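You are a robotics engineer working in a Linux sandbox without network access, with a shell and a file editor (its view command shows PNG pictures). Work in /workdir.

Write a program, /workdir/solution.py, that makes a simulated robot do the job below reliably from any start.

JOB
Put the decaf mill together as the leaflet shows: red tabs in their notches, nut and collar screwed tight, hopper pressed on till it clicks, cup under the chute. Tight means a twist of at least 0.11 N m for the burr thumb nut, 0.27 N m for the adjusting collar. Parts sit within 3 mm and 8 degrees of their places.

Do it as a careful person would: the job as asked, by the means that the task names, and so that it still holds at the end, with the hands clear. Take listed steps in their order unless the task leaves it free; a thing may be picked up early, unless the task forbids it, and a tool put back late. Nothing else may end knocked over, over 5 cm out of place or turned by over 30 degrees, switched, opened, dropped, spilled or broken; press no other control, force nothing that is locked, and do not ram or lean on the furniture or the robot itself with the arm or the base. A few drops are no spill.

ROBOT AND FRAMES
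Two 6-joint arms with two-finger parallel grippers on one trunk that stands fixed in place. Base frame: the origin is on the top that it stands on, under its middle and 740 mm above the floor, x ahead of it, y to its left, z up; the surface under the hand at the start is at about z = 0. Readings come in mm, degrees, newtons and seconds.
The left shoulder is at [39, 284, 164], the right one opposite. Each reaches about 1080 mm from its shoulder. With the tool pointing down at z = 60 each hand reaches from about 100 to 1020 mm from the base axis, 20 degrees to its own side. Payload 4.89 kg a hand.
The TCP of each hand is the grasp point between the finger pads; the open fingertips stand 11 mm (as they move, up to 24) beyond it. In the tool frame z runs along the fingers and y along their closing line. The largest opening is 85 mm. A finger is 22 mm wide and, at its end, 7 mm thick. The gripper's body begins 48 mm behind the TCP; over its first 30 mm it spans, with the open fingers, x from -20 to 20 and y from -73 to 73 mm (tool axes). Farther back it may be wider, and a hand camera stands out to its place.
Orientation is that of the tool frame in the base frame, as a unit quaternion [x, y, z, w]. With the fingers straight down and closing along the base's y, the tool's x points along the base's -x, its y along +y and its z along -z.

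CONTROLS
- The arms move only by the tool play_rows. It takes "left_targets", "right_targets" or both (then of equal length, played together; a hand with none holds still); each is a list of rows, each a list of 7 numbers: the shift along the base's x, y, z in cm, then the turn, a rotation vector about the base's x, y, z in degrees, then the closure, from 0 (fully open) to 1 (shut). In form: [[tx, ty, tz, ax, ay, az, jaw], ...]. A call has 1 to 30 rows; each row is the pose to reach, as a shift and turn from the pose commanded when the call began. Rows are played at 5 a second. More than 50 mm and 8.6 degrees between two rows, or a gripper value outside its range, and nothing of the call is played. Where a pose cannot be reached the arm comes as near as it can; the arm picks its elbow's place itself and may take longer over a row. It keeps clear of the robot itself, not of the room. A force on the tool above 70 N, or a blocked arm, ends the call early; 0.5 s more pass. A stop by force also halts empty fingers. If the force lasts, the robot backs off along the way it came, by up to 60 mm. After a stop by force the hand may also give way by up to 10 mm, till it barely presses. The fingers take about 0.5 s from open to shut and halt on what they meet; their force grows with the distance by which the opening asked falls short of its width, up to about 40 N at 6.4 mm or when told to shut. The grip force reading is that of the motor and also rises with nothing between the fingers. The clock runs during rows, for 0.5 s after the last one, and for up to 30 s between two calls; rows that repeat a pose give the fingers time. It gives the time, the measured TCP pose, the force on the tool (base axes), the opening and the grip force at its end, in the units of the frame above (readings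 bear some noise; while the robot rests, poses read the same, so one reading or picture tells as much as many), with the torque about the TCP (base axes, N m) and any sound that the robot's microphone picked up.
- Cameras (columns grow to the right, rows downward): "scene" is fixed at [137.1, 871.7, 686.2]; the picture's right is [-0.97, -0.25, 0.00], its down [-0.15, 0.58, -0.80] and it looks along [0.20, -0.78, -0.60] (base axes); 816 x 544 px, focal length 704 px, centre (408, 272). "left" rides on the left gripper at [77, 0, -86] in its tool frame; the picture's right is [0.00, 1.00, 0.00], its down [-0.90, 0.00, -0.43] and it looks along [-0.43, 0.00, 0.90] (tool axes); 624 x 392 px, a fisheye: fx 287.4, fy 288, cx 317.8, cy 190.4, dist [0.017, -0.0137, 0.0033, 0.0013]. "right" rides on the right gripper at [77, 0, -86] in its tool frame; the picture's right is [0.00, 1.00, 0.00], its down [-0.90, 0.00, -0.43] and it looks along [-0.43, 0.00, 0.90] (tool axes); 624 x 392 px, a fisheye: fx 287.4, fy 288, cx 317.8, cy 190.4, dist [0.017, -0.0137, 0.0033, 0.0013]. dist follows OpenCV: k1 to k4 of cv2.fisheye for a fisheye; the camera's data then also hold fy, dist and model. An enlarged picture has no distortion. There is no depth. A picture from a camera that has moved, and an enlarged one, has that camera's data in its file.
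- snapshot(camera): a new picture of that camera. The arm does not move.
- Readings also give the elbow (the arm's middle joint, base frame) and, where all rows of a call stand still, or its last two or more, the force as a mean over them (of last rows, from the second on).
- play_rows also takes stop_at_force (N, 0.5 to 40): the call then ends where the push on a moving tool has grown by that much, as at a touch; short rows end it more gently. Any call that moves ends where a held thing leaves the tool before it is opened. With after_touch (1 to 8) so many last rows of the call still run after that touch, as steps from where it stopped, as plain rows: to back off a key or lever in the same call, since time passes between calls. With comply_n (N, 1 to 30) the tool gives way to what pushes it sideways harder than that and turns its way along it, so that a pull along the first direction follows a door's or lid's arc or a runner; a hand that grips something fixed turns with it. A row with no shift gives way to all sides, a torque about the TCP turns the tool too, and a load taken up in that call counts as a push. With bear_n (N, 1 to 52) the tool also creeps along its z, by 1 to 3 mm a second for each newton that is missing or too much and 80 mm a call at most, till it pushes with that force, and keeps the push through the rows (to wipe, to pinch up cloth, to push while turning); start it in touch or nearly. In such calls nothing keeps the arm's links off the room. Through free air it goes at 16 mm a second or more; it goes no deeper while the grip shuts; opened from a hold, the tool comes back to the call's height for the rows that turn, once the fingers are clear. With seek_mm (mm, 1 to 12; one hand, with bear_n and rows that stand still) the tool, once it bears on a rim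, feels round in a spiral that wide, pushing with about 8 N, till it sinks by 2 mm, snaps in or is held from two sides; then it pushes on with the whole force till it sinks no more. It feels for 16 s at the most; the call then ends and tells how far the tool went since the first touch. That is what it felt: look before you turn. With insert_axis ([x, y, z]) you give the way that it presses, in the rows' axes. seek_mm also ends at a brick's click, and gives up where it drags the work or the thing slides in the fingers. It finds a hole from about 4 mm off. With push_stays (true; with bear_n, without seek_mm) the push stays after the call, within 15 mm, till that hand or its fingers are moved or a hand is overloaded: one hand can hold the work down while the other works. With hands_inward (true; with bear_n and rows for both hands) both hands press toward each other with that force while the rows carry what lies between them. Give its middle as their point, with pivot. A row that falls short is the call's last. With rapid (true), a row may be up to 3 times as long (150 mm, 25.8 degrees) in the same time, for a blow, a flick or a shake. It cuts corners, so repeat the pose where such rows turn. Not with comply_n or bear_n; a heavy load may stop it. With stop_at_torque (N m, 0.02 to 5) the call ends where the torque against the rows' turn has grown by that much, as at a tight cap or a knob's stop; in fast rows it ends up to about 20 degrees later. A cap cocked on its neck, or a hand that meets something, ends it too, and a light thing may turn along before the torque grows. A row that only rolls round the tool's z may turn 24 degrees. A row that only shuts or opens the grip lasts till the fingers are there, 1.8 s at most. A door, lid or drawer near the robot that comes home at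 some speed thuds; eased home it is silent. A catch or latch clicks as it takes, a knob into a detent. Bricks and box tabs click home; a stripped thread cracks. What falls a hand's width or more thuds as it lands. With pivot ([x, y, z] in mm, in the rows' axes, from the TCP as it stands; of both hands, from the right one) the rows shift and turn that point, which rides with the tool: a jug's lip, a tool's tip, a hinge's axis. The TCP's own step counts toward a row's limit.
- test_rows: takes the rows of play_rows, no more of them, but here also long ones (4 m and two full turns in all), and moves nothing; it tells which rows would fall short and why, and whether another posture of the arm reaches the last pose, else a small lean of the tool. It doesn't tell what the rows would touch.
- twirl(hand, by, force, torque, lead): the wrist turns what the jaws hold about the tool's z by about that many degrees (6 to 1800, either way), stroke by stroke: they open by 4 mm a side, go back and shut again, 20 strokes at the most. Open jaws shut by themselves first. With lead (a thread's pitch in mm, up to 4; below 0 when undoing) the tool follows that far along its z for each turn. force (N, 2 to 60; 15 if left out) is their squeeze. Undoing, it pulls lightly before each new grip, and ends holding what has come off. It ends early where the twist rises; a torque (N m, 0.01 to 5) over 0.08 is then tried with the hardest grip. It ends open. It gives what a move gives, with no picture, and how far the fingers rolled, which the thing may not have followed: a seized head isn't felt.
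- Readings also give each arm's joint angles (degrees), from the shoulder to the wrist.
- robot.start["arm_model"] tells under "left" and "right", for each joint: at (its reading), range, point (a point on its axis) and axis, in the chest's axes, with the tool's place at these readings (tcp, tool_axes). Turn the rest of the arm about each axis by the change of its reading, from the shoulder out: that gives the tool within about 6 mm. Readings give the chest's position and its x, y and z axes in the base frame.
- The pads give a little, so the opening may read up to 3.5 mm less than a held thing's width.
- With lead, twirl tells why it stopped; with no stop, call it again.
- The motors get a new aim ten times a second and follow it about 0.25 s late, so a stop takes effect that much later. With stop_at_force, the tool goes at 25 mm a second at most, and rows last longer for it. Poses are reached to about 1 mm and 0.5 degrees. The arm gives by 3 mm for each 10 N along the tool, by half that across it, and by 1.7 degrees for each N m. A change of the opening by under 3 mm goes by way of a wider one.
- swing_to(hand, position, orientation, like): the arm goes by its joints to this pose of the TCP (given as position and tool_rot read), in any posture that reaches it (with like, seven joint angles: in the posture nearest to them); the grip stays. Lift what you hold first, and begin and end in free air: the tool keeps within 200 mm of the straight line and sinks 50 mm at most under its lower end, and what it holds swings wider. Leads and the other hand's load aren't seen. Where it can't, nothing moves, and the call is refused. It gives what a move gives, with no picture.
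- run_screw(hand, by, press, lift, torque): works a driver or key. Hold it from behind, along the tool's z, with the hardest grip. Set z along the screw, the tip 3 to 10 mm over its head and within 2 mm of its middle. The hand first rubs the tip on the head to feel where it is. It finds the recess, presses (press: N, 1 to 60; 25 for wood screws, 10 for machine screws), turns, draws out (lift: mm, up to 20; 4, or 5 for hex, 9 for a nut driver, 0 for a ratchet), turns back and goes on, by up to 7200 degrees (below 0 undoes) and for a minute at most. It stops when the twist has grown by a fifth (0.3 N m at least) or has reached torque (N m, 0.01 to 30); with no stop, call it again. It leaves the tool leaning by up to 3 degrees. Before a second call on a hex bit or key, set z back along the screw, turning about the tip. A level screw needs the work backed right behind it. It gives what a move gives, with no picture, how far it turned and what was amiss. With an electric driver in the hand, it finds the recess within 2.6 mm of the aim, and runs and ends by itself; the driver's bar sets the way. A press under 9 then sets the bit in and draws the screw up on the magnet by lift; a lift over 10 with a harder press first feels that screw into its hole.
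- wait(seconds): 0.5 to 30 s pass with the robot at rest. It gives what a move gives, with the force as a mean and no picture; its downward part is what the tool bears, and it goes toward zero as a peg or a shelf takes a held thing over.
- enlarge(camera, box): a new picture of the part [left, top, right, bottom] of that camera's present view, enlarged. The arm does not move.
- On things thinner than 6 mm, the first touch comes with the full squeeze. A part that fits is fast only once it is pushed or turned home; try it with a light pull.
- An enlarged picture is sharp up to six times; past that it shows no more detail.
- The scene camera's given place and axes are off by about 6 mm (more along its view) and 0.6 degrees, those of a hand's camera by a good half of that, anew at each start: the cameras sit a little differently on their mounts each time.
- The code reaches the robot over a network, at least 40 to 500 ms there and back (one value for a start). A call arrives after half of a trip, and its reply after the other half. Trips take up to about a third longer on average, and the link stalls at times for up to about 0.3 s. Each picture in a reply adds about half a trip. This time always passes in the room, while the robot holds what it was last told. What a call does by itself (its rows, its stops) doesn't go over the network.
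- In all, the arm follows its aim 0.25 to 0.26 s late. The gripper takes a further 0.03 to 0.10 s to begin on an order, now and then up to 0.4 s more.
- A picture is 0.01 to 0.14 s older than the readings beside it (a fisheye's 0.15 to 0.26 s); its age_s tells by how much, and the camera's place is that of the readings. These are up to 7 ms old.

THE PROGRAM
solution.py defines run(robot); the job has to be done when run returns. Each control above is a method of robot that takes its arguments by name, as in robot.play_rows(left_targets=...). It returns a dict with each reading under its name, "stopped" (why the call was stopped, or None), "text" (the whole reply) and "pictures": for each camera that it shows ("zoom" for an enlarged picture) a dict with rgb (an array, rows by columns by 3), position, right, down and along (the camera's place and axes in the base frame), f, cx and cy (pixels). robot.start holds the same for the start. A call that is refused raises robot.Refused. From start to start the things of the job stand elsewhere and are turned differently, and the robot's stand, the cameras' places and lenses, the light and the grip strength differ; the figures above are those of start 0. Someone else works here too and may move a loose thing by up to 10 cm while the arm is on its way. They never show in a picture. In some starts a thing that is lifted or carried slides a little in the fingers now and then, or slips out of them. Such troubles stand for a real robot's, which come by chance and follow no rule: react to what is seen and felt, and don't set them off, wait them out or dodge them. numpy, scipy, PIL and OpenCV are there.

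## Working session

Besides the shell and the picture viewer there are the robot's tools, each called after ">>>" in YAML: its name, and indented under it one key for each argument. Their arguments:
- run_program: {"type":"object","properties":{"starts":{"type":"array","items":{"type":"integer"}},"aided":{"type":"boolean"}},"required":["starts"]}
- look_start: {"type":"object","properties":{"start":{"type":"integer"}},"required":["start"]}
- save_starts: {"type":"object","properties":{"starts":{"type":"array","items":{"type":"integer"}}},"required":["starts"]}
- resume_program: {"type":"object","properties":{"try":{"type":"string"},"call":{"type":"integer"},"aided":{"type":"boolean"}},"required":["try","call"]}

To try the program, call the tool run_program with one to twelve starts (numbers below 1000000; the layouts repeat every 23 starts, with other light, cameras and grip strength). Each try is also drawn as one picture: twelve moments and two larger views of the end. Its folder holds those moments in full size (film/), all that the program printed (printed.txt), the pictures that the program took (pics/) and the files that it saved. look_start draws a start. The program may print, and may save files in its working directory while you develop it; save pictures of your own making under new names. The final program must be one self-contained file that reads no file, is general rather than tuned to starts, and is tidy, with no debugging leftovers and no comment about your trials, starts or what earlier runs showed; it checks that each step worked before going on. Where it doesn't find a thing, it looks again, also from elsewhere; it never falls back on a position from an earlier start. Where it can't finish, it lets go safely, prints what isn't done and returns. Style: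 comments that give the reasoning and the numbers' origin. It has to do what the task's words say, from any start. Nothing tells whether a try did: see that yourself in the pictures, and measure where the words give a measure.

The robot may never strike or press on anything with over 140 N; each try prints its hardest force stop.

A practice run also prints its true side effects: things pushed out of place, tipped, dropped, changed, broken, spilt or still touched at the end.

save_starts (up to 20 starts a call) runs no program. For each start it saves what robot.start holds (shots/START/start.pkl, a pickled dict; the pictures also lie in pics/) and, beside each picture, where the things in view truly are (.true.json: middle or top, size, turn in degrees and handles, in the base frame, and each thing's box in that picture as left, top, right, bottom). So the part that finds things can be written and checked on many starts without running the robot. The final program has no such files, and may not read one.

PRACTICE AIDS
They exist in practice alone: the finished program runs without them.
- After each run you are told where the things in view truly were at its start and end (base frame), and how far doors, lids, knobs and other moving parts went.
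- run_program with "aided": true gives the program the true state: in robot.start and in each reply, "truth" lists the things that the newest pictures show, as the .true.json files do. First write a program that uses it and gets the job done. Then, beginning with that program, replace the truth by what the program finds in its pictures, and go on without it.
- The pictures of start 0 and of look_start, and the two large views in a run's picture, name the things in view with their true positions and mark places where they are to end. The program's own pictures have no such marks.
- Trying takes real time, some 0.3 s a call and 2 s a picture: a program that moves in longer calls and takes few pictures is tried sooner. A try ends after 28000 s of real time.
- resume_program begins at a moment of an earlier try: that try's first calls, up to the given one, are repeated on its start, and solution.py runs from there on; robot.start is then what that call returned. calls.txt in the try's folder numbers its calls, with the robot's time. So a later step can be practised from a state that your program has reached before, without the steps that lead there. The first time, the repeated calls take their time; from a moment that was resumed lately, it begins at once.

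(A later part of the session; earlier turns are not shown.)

```bash
cd /workdir && ls && wc -l src/* && cat dev/build.sh && cat dev/trace.py
```

```text
__pycache__
dev
pics
runs
shots
solution.py
src
src_v1
start0
view
    99 src/1_basics.py
   100 src/2a_shape.py
   101 src/2b_parts.py
   191 src/3_vision.py
   101 src/3b_search.py
   131 src/4_kinematics.py
   308 src/5_rig.py
   393 src/6_scene.py
   484 src/7_job.py
  1908 total
#!/bin/bash
cd /workdir; for f in src/[1-7]*.py "$@"; do cat $f; done > solution.py; python3 -m py_compile solution.py


import pickle,os,json,glob,sys,time,functools,traceback
np.set_printoptions(precision=1,suppress=True,linewidth=200)
SHORT={'decaf mill':'mill','grounds sweeper':'sweeper','cone burr':'cone','burr thumb nut':'nut','ring burr':'ring','adjusting collar':'collar','hopper seal':'seal','small hopper':'hopper','small hopper lid':'lid','grounds cup':'cup','mill leaflet':'leaflet','mill parts board':'b1','mill fittings board':'b2'}
TR=dict(n=0,depth=0,truth={},stack=[],keep=[],clock=0,job=None)
LOG=open('log.txt','w')
def log(*a): print(f"{TR['n']:4d} {TR['clock']:6.1f} "+'  '*TR['depth']+' '.join(map(str,a)),file=LOG,flush=True)
def flat(o):
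    if isinstance(o,Pose): return ('P',o.p,o.R)
    if isinstance(o,Block): return ('B',flat(o.local),o.half,o.round)
    if isinstance(o,Grasp): return ('G',flat(vars(o)))
    if isinstance(o,dict): return {k:flat(v) for k,v in o.items() if k!='rgb'}
    if isinstance(o,list): return [flat(v) for v in o]
    if isinstance(o,tuple): return ('T',[flat(v) for v in o])
    return o
def unflat(o):
    if isinstance(o,tuple):
        if o[0]=='P': return Pose(o[1],o[2])
        if o[0]=='T': return tuple(unflat(v) for v in o[1])
        if o[0]=='G': g=Grasp.__new__(Grasp); vars(g).update(unflat(o[1])); return g
        b=Block.__new__(Block); b.local,b.half,b.round=unflat(o[1]),o[2],o[3]; return b
    if isinstance(o,dict): return {k:unflat(v) for k,v in o.items()}
    if isinstance(o,list): return [unflat(v) for v in o]
    return o
class Tracing:
    def __init__(s,robot): s.r,s.start,s.Refused=robot,robot.start,robot.Refused; s.seen(robot.start)
    def seen(s,r):
        TR['clock']=r.get('clock',TR['clock'])
        for t in r.get('truth') or []:
            if t['name'] in SHORT:
                n=SHORT[t['name']]; o=TR['truth'].get(n); j=TR['job']
                if o and j and norm(np.subtract(o['centre'],t['centre']))>5 and not (n==TR.get('part') and j.handled): log('!! MOVED',n,o['centre'],'->',t['centre'],'since',o['n'])
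                TR['truth'][n]=dict(t,n=TR['n'])
    def __getattr__(s,k):
        f=getattr(s.r,k)
        def g(**a):
            try: r=f(**a)
            except s.Refused as e: log('!! REFUSED',k,e); raise
            TR['n']+=1; s.seen(r)
            if k=='test_rows': log('. test',r['text'][:300].replace('\n',' | '))
            elif k!='enlarge' and not(k=='wait' and a['seconds']==.5 and not r.get('heard') and not r['stopped']):
                h='left' if 'left_targets' in a or a.get('hand')=='left' else 'right' if k!='wait' else (TR['job'].hand or 'right')
                rows=a.get(h+'_targets',[]); opt={x:y for x,y in a.items() if 'targets' not in x and x not in('hand','insert_axis')}
                ex=[l for l in r['text'].split('\n') if not l.startswith(('left_','right_','chest','clock','truth','stopped','pictures','The ')) and l.strip() and 'joints allow' not in l]
                log('.',k[:5],h[0],len(rows),opt or '','p',np.array(r[h+'_position']),'F',np.array(r[h+'_force']),'gap',r[h+'_finger_gap'],'STOP '+r['stopped'] if r['stopped'] else '',' | '.join(ex)[:260])
            return r
        return g
def versus(name,pose):
    t=TR['truth'].get(name)
    s=f'{name} foot {pose.p} tilt {angle(pose.axis,Z):.1f}'
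    if name=='mill':
        s=f'mill {pose.p} head {heading(pose.R[:,0]):.1f}'
        return s+(f" err {(pose([34,0,0])-t['centre'])[:2]} dyaw {wrap(heading(pose.R[:,0])-t['yaw']+90):.1f}" if t else '')
    if t: s+=f" err {pose(PARTS[name].middle)-t['centre']} truetilt {t['tilt']} age {TR['n']-t['n']}"+(f" dyaw {wrap(heading(pose.R[:,1])-t['yaw'],180):.1f}" if name=='ring' else '')
    return s
def traced(cls,name,after=None):
    f=getattr(cls,name)
    @functools.wraps(f)
    def g(self,*a,**k):
        log('>',name,*[x for x in a if isinstance(x,(str,int,float,bool,np.integer))]); TR['depth']+=1; TR['stack'].append(name); t=time.process_time()
        try:
            r=f(self,*a,**k)
            if after: log('=',after(self,r,*a),f'[{time.process_time()-t:.1f}s]')
            return r
        except Trouble as e: log('!! Trouble',e); raise
        finally: TR['depth']-=1; TR['stack'].pop()
    setattr(cls,name,g)
_fit=fit
def fit(pictures,shape,*a,**k):
    r=_fit(pictures,shape,*a,**k); TR.setdefault('fits',[]).append((r.support,r.pose)); return r
def fits():
    s=' '.join(f'{x:.2f}' for x,_ in TR.get('fits',[])[-6:]); TR['fits']=[]; return 'sup '+s
_enlarge=Rig.enlarge
def enlarge(self,hand,box):
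    p=_enlarge(self,hand,box); j=TR['job']
    TR['keep'].append(dict(n=TR['n'],why='/'.join(TR['stack']),part=TR.get('part'),jpg=cv2.imencode('.jpg',p.rgb[:,:,::-1],[1,96])[1],hand=hand,stated=flat(p.stated),f=p.f,centre=p.centre,mounts=flat(p.mounts),tool=flat(p.tool),gap=p.gap,
        joints={h:self.joints(h) for h in HANDS},held=flat(self.held[hand]),mill=flat(j.scene.mill),at=flat(j.scene.at),fitted=list(j.scene.fitted),truth=dict(TR['truth'])))
    log('. zoom',hand[0],len(TR['keep'])-1); return p
Rig.enlarge=enlarge
def held_text(j):
    n,h=j.rig.held[j.hand]; return f'held {h.p} axis {h.axis*100} | '+versus(n,j.rig.tool(j.hand)@h)
traced(Scene,'seek')
traced(Job,'holds',lambda j,r:r)
traced(Job,'goes_in',lambda j,r,n:f'{r} foot {j.foot()}')
traced(Scene,'survey',lambda s,r,*a:'\n'.join([versus('mill',s.mill)+f' boards {len(s.boards)} chances {[p.p for p in r]}']+[' '*24+versus(n,p) for n,p in s.at.items()]))
traced(Scene,'calibrate',lambda s,r,h:f'mount {s.rig.mounts[h].p} {turn_of(s.rig.mounts[h].R)*10}/10 '+versus('mill',s.mill)+' '+fits())
traced(Scene,'examine',lambda s,r,h,n:versus(n,s.at[n])+' '+fits())
traced(Scene,'confirm',lambda s,r,h,n,p:versus(n,s.at[n])+' '+fits())
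traced(Scene,'look_at_mill',lambda s,r,h:versus('mill',s.mill)+' '+fits())
traced(Scene,'look_at_holder',lambda s,r,h:versus('mill',s.mill)+' '+fits())
traced(Rig,'allows',lambda s,r,*a:r)
traced(Scene,'inspect',lambda s,r,h,n:f'{r} '+' '.join(f'{x:.2f}:{(s.place_of(n).inverse()@p).p}/{angle(p.axis,Z):.1f}' for x,p in TR['fits'][-1:])+fits()[:0]+' true '+versus(n,s.place_of(n)))
traced(Scene,'find_on_mill',lambda s,r,n:(versus(n,s.at[n]) if r else 'none')+' '+fits())
traced(Job,'choose_grasp',lambda j,g,*a:f'{g.hand} local {g.local.p} lean {angle(g.local.axis,-Z):.0f} merit {g.merit:.1f}')
traced(Job,'take',lambda j,r,n:held_text(j)+f' misjudged {j.misjudged}')
traced(Job,'look_in_hand',lambda j,r:held_text(j)+' '+fits())
traced(Job,'lower',lambda j,r,*a:f'{r} foot {j.foot()}')
traced(Job,'press',lambda j,r,*a:f'foot {j.foot()}')
traced(Job,'drive_home',lambda j,r,*a:f'foot {j.foot()} latched {j.rig.latched}')
traced(Job,'serve',lambda j,r,*a:f'foot {j.foot()}')
for _n in('lift','let_go','set_down','set_in','recover','click_again'): traced(Job,_n)
for _n in('make_way','withdraw'): traced(Rig,_n)
_mount=Job.mount
def mount(self,name):
    TR['part']=name; tag=f"{name}{TR['n']}"
    if 'rig' in vars(self) and TR['n']:
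        pickle.dump(flat(dict(job={k:v for k,v in vars(self).items() if k not in('rig','scene')},scene={k:v for k,v in vars(self.scene).items() if k!='rig'},
            rig={k:v for k,v in vars(self.rig).items() if k not in('robot','now','random')},n=TR['n'],truth=TR['truth'])),open(f'cp_{tag}.pkl','wb'))
    log('=====',tag); return _mount(self,name)
Job.mount=mount
RESUME=None
def run(robot):
    robot=Tracing(robot)
    if RESUME:
        d=unflat(pickle.load(open(RESUME,'rb'))); job=Job.__new__(Job); vars(job).update(d['job']); rig=job.rig=Rig.__new__(Rig); rig.at_rest=False; rig.latched='hopper' in d['scene']['fitted']; vars(rig).update(d['rig'])
        rig.robot,rig.now,rig.random=robot,robot.start,np.random.default_rng(0); sc=job.scene=Scene.__new__(Scene); vars(sc).update(d['scene']); sc.rig=rig; TR['n']=d['n']; TR['truth']={**d['truth'],**TR['truth']}
    else: job=Job(robot)
    TR['job']=job
    try: job.run()
    except BaseException: log(traceback.format_exc()); raise
    finally: pickle.dump(TR['keep'],open('keep.pkl','wb')); log('END')
```

```bash
cd /workdir && cat src/1_basics.py src/2a_shape.py src/2b_parts.py
```

```text
import contextlib
import itertools
import re

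import cv2
import numpy as np
from scipy.spatial.transform import Rotation

HANDS = ("left", "right")
X, Y, Z = np.eye(3)
DOWN = np.diag([-1.0, 1.0, -1.0])  # fingers down, closing along y, camera on the robot's side


class Trouble(Exception):
    """A step did not work out. The message says what was seen or felt."""


class NoWay(Trouble):
    """No clear path was found; nothing has moved."""


def other(hand):
    return HANDS[hand == "left"]


def norm(v):
    return float(np.linalg.norm(v))


def unit(v):
    return np.asarray(v, float) / (np.linalg.norm(v, axis=-1, keepdims=True) + 1e-12)


def turn(vector):
    """Rotation matrix of a rotation vector in degrees."""
    return cv2.Rodrigues(np.radians(np.asarray(vector, float)))[0]


def turn_of(matrix):
    """Rotation vector, in degrees, of a rotation matrix."""
    return Rotation.from_matrix(matrix).as_rotvec(degrees=True)


def swing(a, b):
    """The shortest rotation that takes direction a to direction b."""
    a, b = unit(a), unit(b)
    axis = np.cross(a, b)
    if norm(axis) < 1e-9:
        return np.eye(3) if a @ b > 0 else turn(180 * unit(np.cross(a, [0.3, 0.5, 0.8])))
    return turn(unit(axis) * np.degrees(np.arctan2(norm(axis), a @ b)))


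def angle(a, b):
    return float(np.degrees(np.arccos(np.clip(unit(a) @ unit(b), -1, 1))))


def wrap(degrees, period=360):
    return (degrees + period / 2) % period - period / 2


def heading(v):
    return float(np.degrees(np.arctan2(v[1], v[0])))


def circle(radius, z, count, start=0.0):
    a = np.linspace(0, 2 * np.pi, count, endpoint=False) + start
    return np.column_stack([radius * np.cos(a), radius * np.sin(a), np.full(count, z)])


class Pose:
    """A rigid placement: `a @ b` chains two, `a(points)` maps points."""

    def __init__(self, p=(0, 0, 0), R=None):
        self.p = np.array(p, float)
        self.R = np.eye(3) if R is None else np.array(R, float)

    def __matmul__(self, inner):
        return Pose(self(inner.p), self.R @ inner.R)

    def __call__(self, points):
        return np.asarray(points, float) @ self.R.T + self.p

    def inverse(self):
        return Pose(-self.p @ self.R, self.R.T)

    def shifted(self, by):
        return Pose(self.p + by, self.R)

    def turned(self, rotation, about):
        return Pose(about + rotation @ (self.p - about), rotation @ self.R)

    def toward(self, goal, share):
        return Pose(self.p + share * (goal.p - self.p), turn(share * turn_of(goal.R @ self.R.T)) @ self.R)

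    @property
    def axis(self):
        return self.R[:, 2]


# ---------------------------------------------------------------------------------------------
# Shapes. All sizes are in mm, measured on enlarged pictures of the parts; z = 0 is the foot.
# ---------------------------------------------------------------------------------------------

class Shape:
    """Turned sections, plus straight edges and boxes, with the edges that they show to an eye.

    sections: outlines of (radius, z) corners, which hide what lies behind them
    rims:     circles (radius, z) that show as edges
    walls:    (radius, z, radius, z) of cylinders and cones whose outline shows
    lines:    straight edges, as two points;  boxes: (low corner, high corner), which hide too"""

    GRID = 0.25

    def __init__(self, sections=(), rims=(), walls=(), lines=(), boxes=()):
        self.sections, self.rims, self.walls = list(sections), list(rims), list(walls)
        self.lines, self.boxes = list(lines), [np.array(b, float) for b in boxes]
        corners = np.array([c for s in self.sections for c in s] + self.rims + [(0, 0)], float)
        self.radius, self.height = corners.max(axis=0)
        solid = np.zeros((int(self.height / self.GRID) + 6, int(self.radius / self.GRID) + 4), np.uint8)
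        for section in self.sections:
            cv2.fillPoly(solid, [np.round(np.array(section) / self.GRID + [0, 2]).astype(np.int32)], 1)
        self.solid = cv2.erode(solid, np.ones((5, 5), np.uint8)) > 0  # so that no edge hides itself
        points, tangents, numbers = [], [], []
        for number, (radius, z) in enumerate(self.rims):
            points.append(circle(radius, z, int(24 + 2 * radius), start=number))
            tangents.append(np.cross(Z, points[-1]) / radius)
            numbers += [number] * len(points[-1])
        for number, ends in enumerate(self.lines, len(self.rims)):
            points.append(self._along(*np.array(ends, float)))
            tangents.append(np.tile(unit(np.subtract(ends[1], ends[0])), (len(points[-1]), 1)))
            numbers += [number] * len(points[-1])
        self.fixed = np.vstack(points), np.vstack(tangents), np.array(numbers, int)
        self.span = np.linalg.norm(self.fixed[0] - Z * self.height / 2, axis=1).max()

    @staticmethod
    def _along(a, b):
        count = int(np.clip(norm(b - a) / 2, 3, 24))
        return a + (b - a) * (np.arange(count)[:, None] + 0.5) / count

    def hides(self, points, eye):
        """Which points (in the shape's frame) lie behind the shape."""
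        hidden = hidden_by(self.boxes, points, eye)
        if self.sections and len(points):
            rays = unit(eye - points)
            # March along each ray through the ball that holds the sections.
            low = min(z for section in self.sections for _, z in section)
            middle, size = Z * (low + self.height) / 2, np.hypot(self.radius, (self.height - low) / 2)
            nearest = np.sum((middle - points) * rays, axis=1)
            way = np.maximum(nearest - size, 0.4)[:, None] + np.arange(0, 2 * size, 0.9)
            x, y, z = (points[:, k, None] + way * rays[:, k, None] for k in range(3))
            rows = np.clip(z / self.GRID + 2.5, 0, self.solid.shape[0] - 1).astype(int)
            columns = np.minimum(np.hypot(x, y) / self.GRID + 0.5, self.solid.shape[1] - 1).astype(int)
            hidden |= self.solid[rows, columns].any(axis=1)
        return hidden

    def edges(self, eye, most=9999):
        """Points, tangents and edge numbers of all that an eye (in the shape's frame) sees."""
        points, tangents, numbers = ([part] for part in self.fixed)
        out, bearing = np.hypot(eye[0], eye[1]) + 1e-6, np.arctan2(eye[1], eye[0])
        for number, (r0, z0, r1, z1) in enumerate(self.walls, len(self.rims) + len(self.lines)):
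            # A cone's outline is where the ray from the eye touches it.
            cosine = (r0 + (r1 - r0) / (z1 - z0) * (eye[2] - z0)) / out
            for a in bearing + np.arccos(cosine) * np.array([-1, 1]) if abs(cosine) < 0.95 else ():
                radial = np.array([np.cos(a), np.sin(a), 0])
                ends = r0 * radial + z0 * Z, r1 * radial + z1 * Z
                points.append(self._along(*ends))
                tangents.append(np.tile(unit(ends[1] - ends[0]), (len(points[-1]), 1)))
                numbers.append(np.full(len(points[-1]), number))
        total = sum(map(len, numbers))
        some = np.linspace(0, total - 1, min(total, most)).astype(int)
        points, tangents, numbers = np.vstack(points)[some], np.vstack(tangents)[some], np.concatenate(numbers)[some]
        endways = np.abs(np.sum(unit(eye - points) * tangents, axis=1)) > 0.97
        keep = ~self.hides(points, eye) & ~endways
        return points[keep], tangents[keep], numbers[keep]

    def resting(self, axis):
        """Its pose when it lies on z = 0 with its axis this way and its middle over the origin."""
        radii, heights = np.transpose(self.rims)
        lowest = np.min(heights * axis[2] - radii * np.hypot(axis[0], axis[1]))
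        return Pose([*(-axis[:2] * self.height / 2), -lowest], swing(Z, axis))


def tip_reach(gap):
    """How far the fingertips stand beyond the TCP at an opening (found by touching the table)."""
    return float(np.interp(gap, [0, 17, 34, 51, 68.7, 85], [24.0, 24.1, 22.8, 20.5, 16.5, 10.8]))


def finger_boxes(gap):
    """The pads, their backs, the links and the palm, in the tool frame, a little too large."""
    tip, inner = tip_reach(gap), gap / 2
    boxes = [((-20, -40, -80), (20, 40, -46))]
    for side in (-1, 1):
        for half, y0, y1, z0, z1 in ((11.5, inner - 0.3, inner + 8, tip - 39, tip + 0.7),
                                     (9, inner, inner + 14, tip - 45, tip - 5),
                                     (20, min(inner, 14), inner + 32, -60, tip - 36)):
            boxes.append(((-half, min(side * y0, side * y1), z0), (half, max(side * y0, side * y1), z1)))
    return np.array(boxes, float)



def tube(inner, outer, z0, z1):
    return [(inner, z0), (outer, z0), (outer, z1), (inner, z1)]


class Part:
    """shape:  as it stands on the table, the way up that it is fitted
    skin:   a circle (radius, z) within it, where its colour is read
    colour: its lightness and warmth against the table's (see `tone`), and their spreads
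    grip:   height of the fingertips above its foot, and the opening that it then reads
    entry:  height of its foot above the table where it meets the close fit that guides it
    seat:   height of its foot above the table once it is on the mill"""

    def __init__(self, title, shape, skin, colour, grip, entry, seat):
        self.title, self.shape, self.entry, self.seat = title, shape, entry, seat
        self.skin = circle(*skin, count=10)
        self.tone, self.tone_spread = np.reshape(colour, (2, 2))
        self.tips, self.width = grip
        self.middle = Z * shape.height / 2
        # The least share of its edges that a true match shows; clear plastic has faint ones.
        self.clear = 0.35 if shape.sections else 0.17
        outline = shape.rims + [end for wall in shape.walls for end in (wall[:2], wall[2:])]
        self.waist = Z * np.mean([z for radius, z in outline if radius > shape.radius - 1.2])  # where it is widest


PARTS = {  # in the leaflet's order
    "sweeper": Part("grounds sweeper", Shape(
        [tube(4.3, 21.5, 0, 2.6), tube(4.3, 8, 0, 13.7)],
        [(21.6, 0.8), (21.6, 2.3), (8, 13.5), (4.35, 13.7), (5.5, 0)], [(8, 6, 8, 13.5)]),
        skin=(14, 1.5), colour=(0, -0.13, 0.25, 0.06), grip=(7.5, 15.7), entry=167, seat=125),
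    "cone": Part("cone burr", Shape(
        [[(4.3, 0), (15, 0), (14, 9.5), (8.7, 18), (4.3, 18)]],
        [(15.1, 0.3), (8.7, 18), (4.35, 18), (4.35, 0)], [(15.1, 0, 14, 9.5), (14, 9.5, 8.7, 18)]),
        skin=(9, 7), colour=(-0.6, -0.18, 0.3, 0.09), grip=(3, 28), entry=167, seat=139),
    "nut": Part("burr thumb nut", Shape(
        [[(4.2, 0), (9.4, 0), (9.4, 11), (8, 13.2), (4, 14.4), (0, 14.6), (0, 11), (4.2, 11)]],
        [(9.4, 0.1), (9.1, 10.9), (7.9, 13.2), (4.3, 0), (4, 14.4)], [(9.4, 0, 9.4, 11)]),
        skin=(5, 7), colour=(-0.25, 0.55, 0.4, 0.15), grip=(3.5, 18.4), entry=167, seat=157),
    "ring": Part("ring burr", Shape(
        [tube(17, 22.4, 0, 35.6), tube(17, 27.4, 5.6, 10.7)],
        [(22.3, 35.2), (16.9, 35.6), (27.4, 10.6), (27.4, 5.8), (22.3, 0.4), (16.9, 0)], [(22.4, 11, 22.4, 35)]),
        skin=(20, 20), colour=(-0.96, -0.15, 0.3, 0.1), grip=(18, 43.6), entry=136, seat=131),
    "collar": Part("adjusting collar", Shape(
        [tube(28.3, 29.9, 0, 17.6), tube(23, 29.9, 13.7, 17.6)],
        [(29.9, 17.4), (23, 17.5), (29.9, 0.3), (23, 13.7), (28.3, 0)], [(29.9, 0, 29.9, 17.4)]),
        skin=(27, 16), colour=(-0.05, -0.15, 0.45, 0.09), grip=(6, 59.4), entry=153, seat=129),
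    "seal": Part("hopper seal", Shape(
        [tube(22.7, 27.5, 1, 8), tube(23.6, 26.6, 0, 9)],
        [(27.6, 7.8), (27.6, 0.8), (26.8, 9), (23.6, 9.1), (22.9, 1)], [(27.6, 1, 27.6, 8)]),
        skin=(24.6, 5), colour=(-0.5, 0.82, 0.35, 0.22), grip=(2.5, 53.5), entry=167, seat=147),
    "hopper": Part("small hopper", Shape(  # clear plastic: it hides nothing
        [], [(39, 72), (37, 71.8), (25.1, 0), (23.3, 0.2), (37.1, 38), (23.3, 13.7)],
        [(39, 38, 39, 72), (25.1, 14, 39, 38), (25.1, 0, 25.1, 14)]),
        skin=(31, 27), colour=(-0.55, 0.1, 0.2, 0.1), grip=(50, 79), entry=167, seat=156),
    "lid": Part("small hopper lid", Shape(
        [tube(0, 36, 0, 7), tube(0, 41, 6.7, 9.2), tube(0, 11, 7, 26.5)],
        [(41.1, 9.1), (41.1, 7.4), (11, 25.6), (36, 0.5)], [(11, 9.5, 11, 25.6)]),
        skin=(25, 7), colour=(-0.9, -0.19, 0.35, 0.07), grip=(13, 22.4), entry=228, seat=221),
    "cup": Part("grounds cup", Shape(
        [tube(25.6, 27, 0, 55), tube(0, 27, 0, 1.6)],
        [(26.9, 55), (25.9, 55), (27.1, 1.6), (25.6, 1.6)], [(27.1, 1.5, 27.1, 55)]),
        skin=(26, 30), colour=(-0.42, -0.11, 0.28, 0.12), grip=(30, 53.2), entry=19, seat=14),
}
TAB = (27.5, 3.0, 17)  # the ring's two red tabs, on its y axis: radius, height, width in degrees

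# The mill's frame: origin on the table under the shaft, x toward the chute, notches on the y axis.
PLATE, BODY = ((-60, -54.3, 0), (128, 54.3, 14)), ((-55, -50, 0), (45, 50, 125))
CHUTE = ((40, -13, 83), (77, 13, 121))
HOLDER = 82.0  # from the shaft to the middle of the cup's place
# The plate's edges and the half-round ridge that holds the cup, seen from the cup's place.
RIDGE = circle(30.5, 5, 24)[7:18]
APRON = Shape(lines=[((46, -48, z), (46, 48, z)) for z in (-13, -0.8)] + list(zip(RIDGE, RIDGE[1:]))
              + [((-36, s * 54.3, z), (40, s * 54.3, z)) for s in (-1, 1) for z in (-13, -0.8)],
              boxes=[((-140, -53.8, -13.5), (45.5, 53.8, -1))])


def mill_shape(fitted=(), outline=False):
    """The burr seat and shaft with the parts now on them; with `outline` also plate and chute."""
    sections = [tube(23, 28, 124.8, 136.1), [(0, 125), (4, 125), (4, 165.8), (2.8, 167), (0, 167)]]
    rims, walls = [(23, 136.1), (27.95, 136.1), (2.85, 167), (28, 124.8)], [(4, 135, 4, 155)]
    lines = [((x, s * 23.2, 136.1), (x, s * 27.2, 136.1)) for x in (-5, 5) for s in (-1, 1)]
    for part in (PARTS[name] for name in fitted if name != "cup"):
        sections += [np.add(section, (0, part.seat)) for section in part.shape.sections]
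        rims += [(radius, z + part.seat) for radius, z in part.shape.rims]
        walls += [np.add(wall, (0, part.seat, 0, part.seat)) for wall in part.shape.walls]
    if outline:
        lines += [((x, -48, z), (x, 48, z)) for x in (-60, 128) for z in (1, 13.2)]
        lines += [((x, s * 54.3, z), (x + 86, s * 54.3, z)) for x in (-54, 36) for s in (-1, 1) for z in (1, 13.2)]
        lines += [((46, s * 12.7, 119), (75.5, s * 12.7, 98)) for s in (-1, 1)] + [((75.5, -12, 98), (75.5, 12, 98))]
    return Shape(sections, rims, walls, lines, [np.add(box, [[0.5, 0.5, 0], [-0.5, -0.5, -1]]) for box in (PLATE, BODY)])


# The boards that most parts lie on, and the leaflet: an easel whose face, with its printed grid,
# leans back at 59 degrees from the middle of its lower edge.
BOARD_BOX = ((-125, -105, 0), (125, 105, 8))
BOARD = Shape(lines=[((s * 125, -100, 7), (s * 125, 100, 7)) for s in (-1, 1)]
              + [((-120, s * 105, 7), (120, s * 105, 7)) for s in (-1, 1)])
FACE, FACE_BOX = Pose(R=turn(-59 * Y)), ((0, -212, -165), (308, 212, 3))
LEAFLET = Shape(lines=[FACE([(up, -202, 0), (up, 202, 0)]) for up in (0, 8, 95, 183, 271)]
                + [FACE([(8, y, 0), (271, y, 0)]) for y in (-210, -202, -101, 0, 101, 202, 210)])
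```

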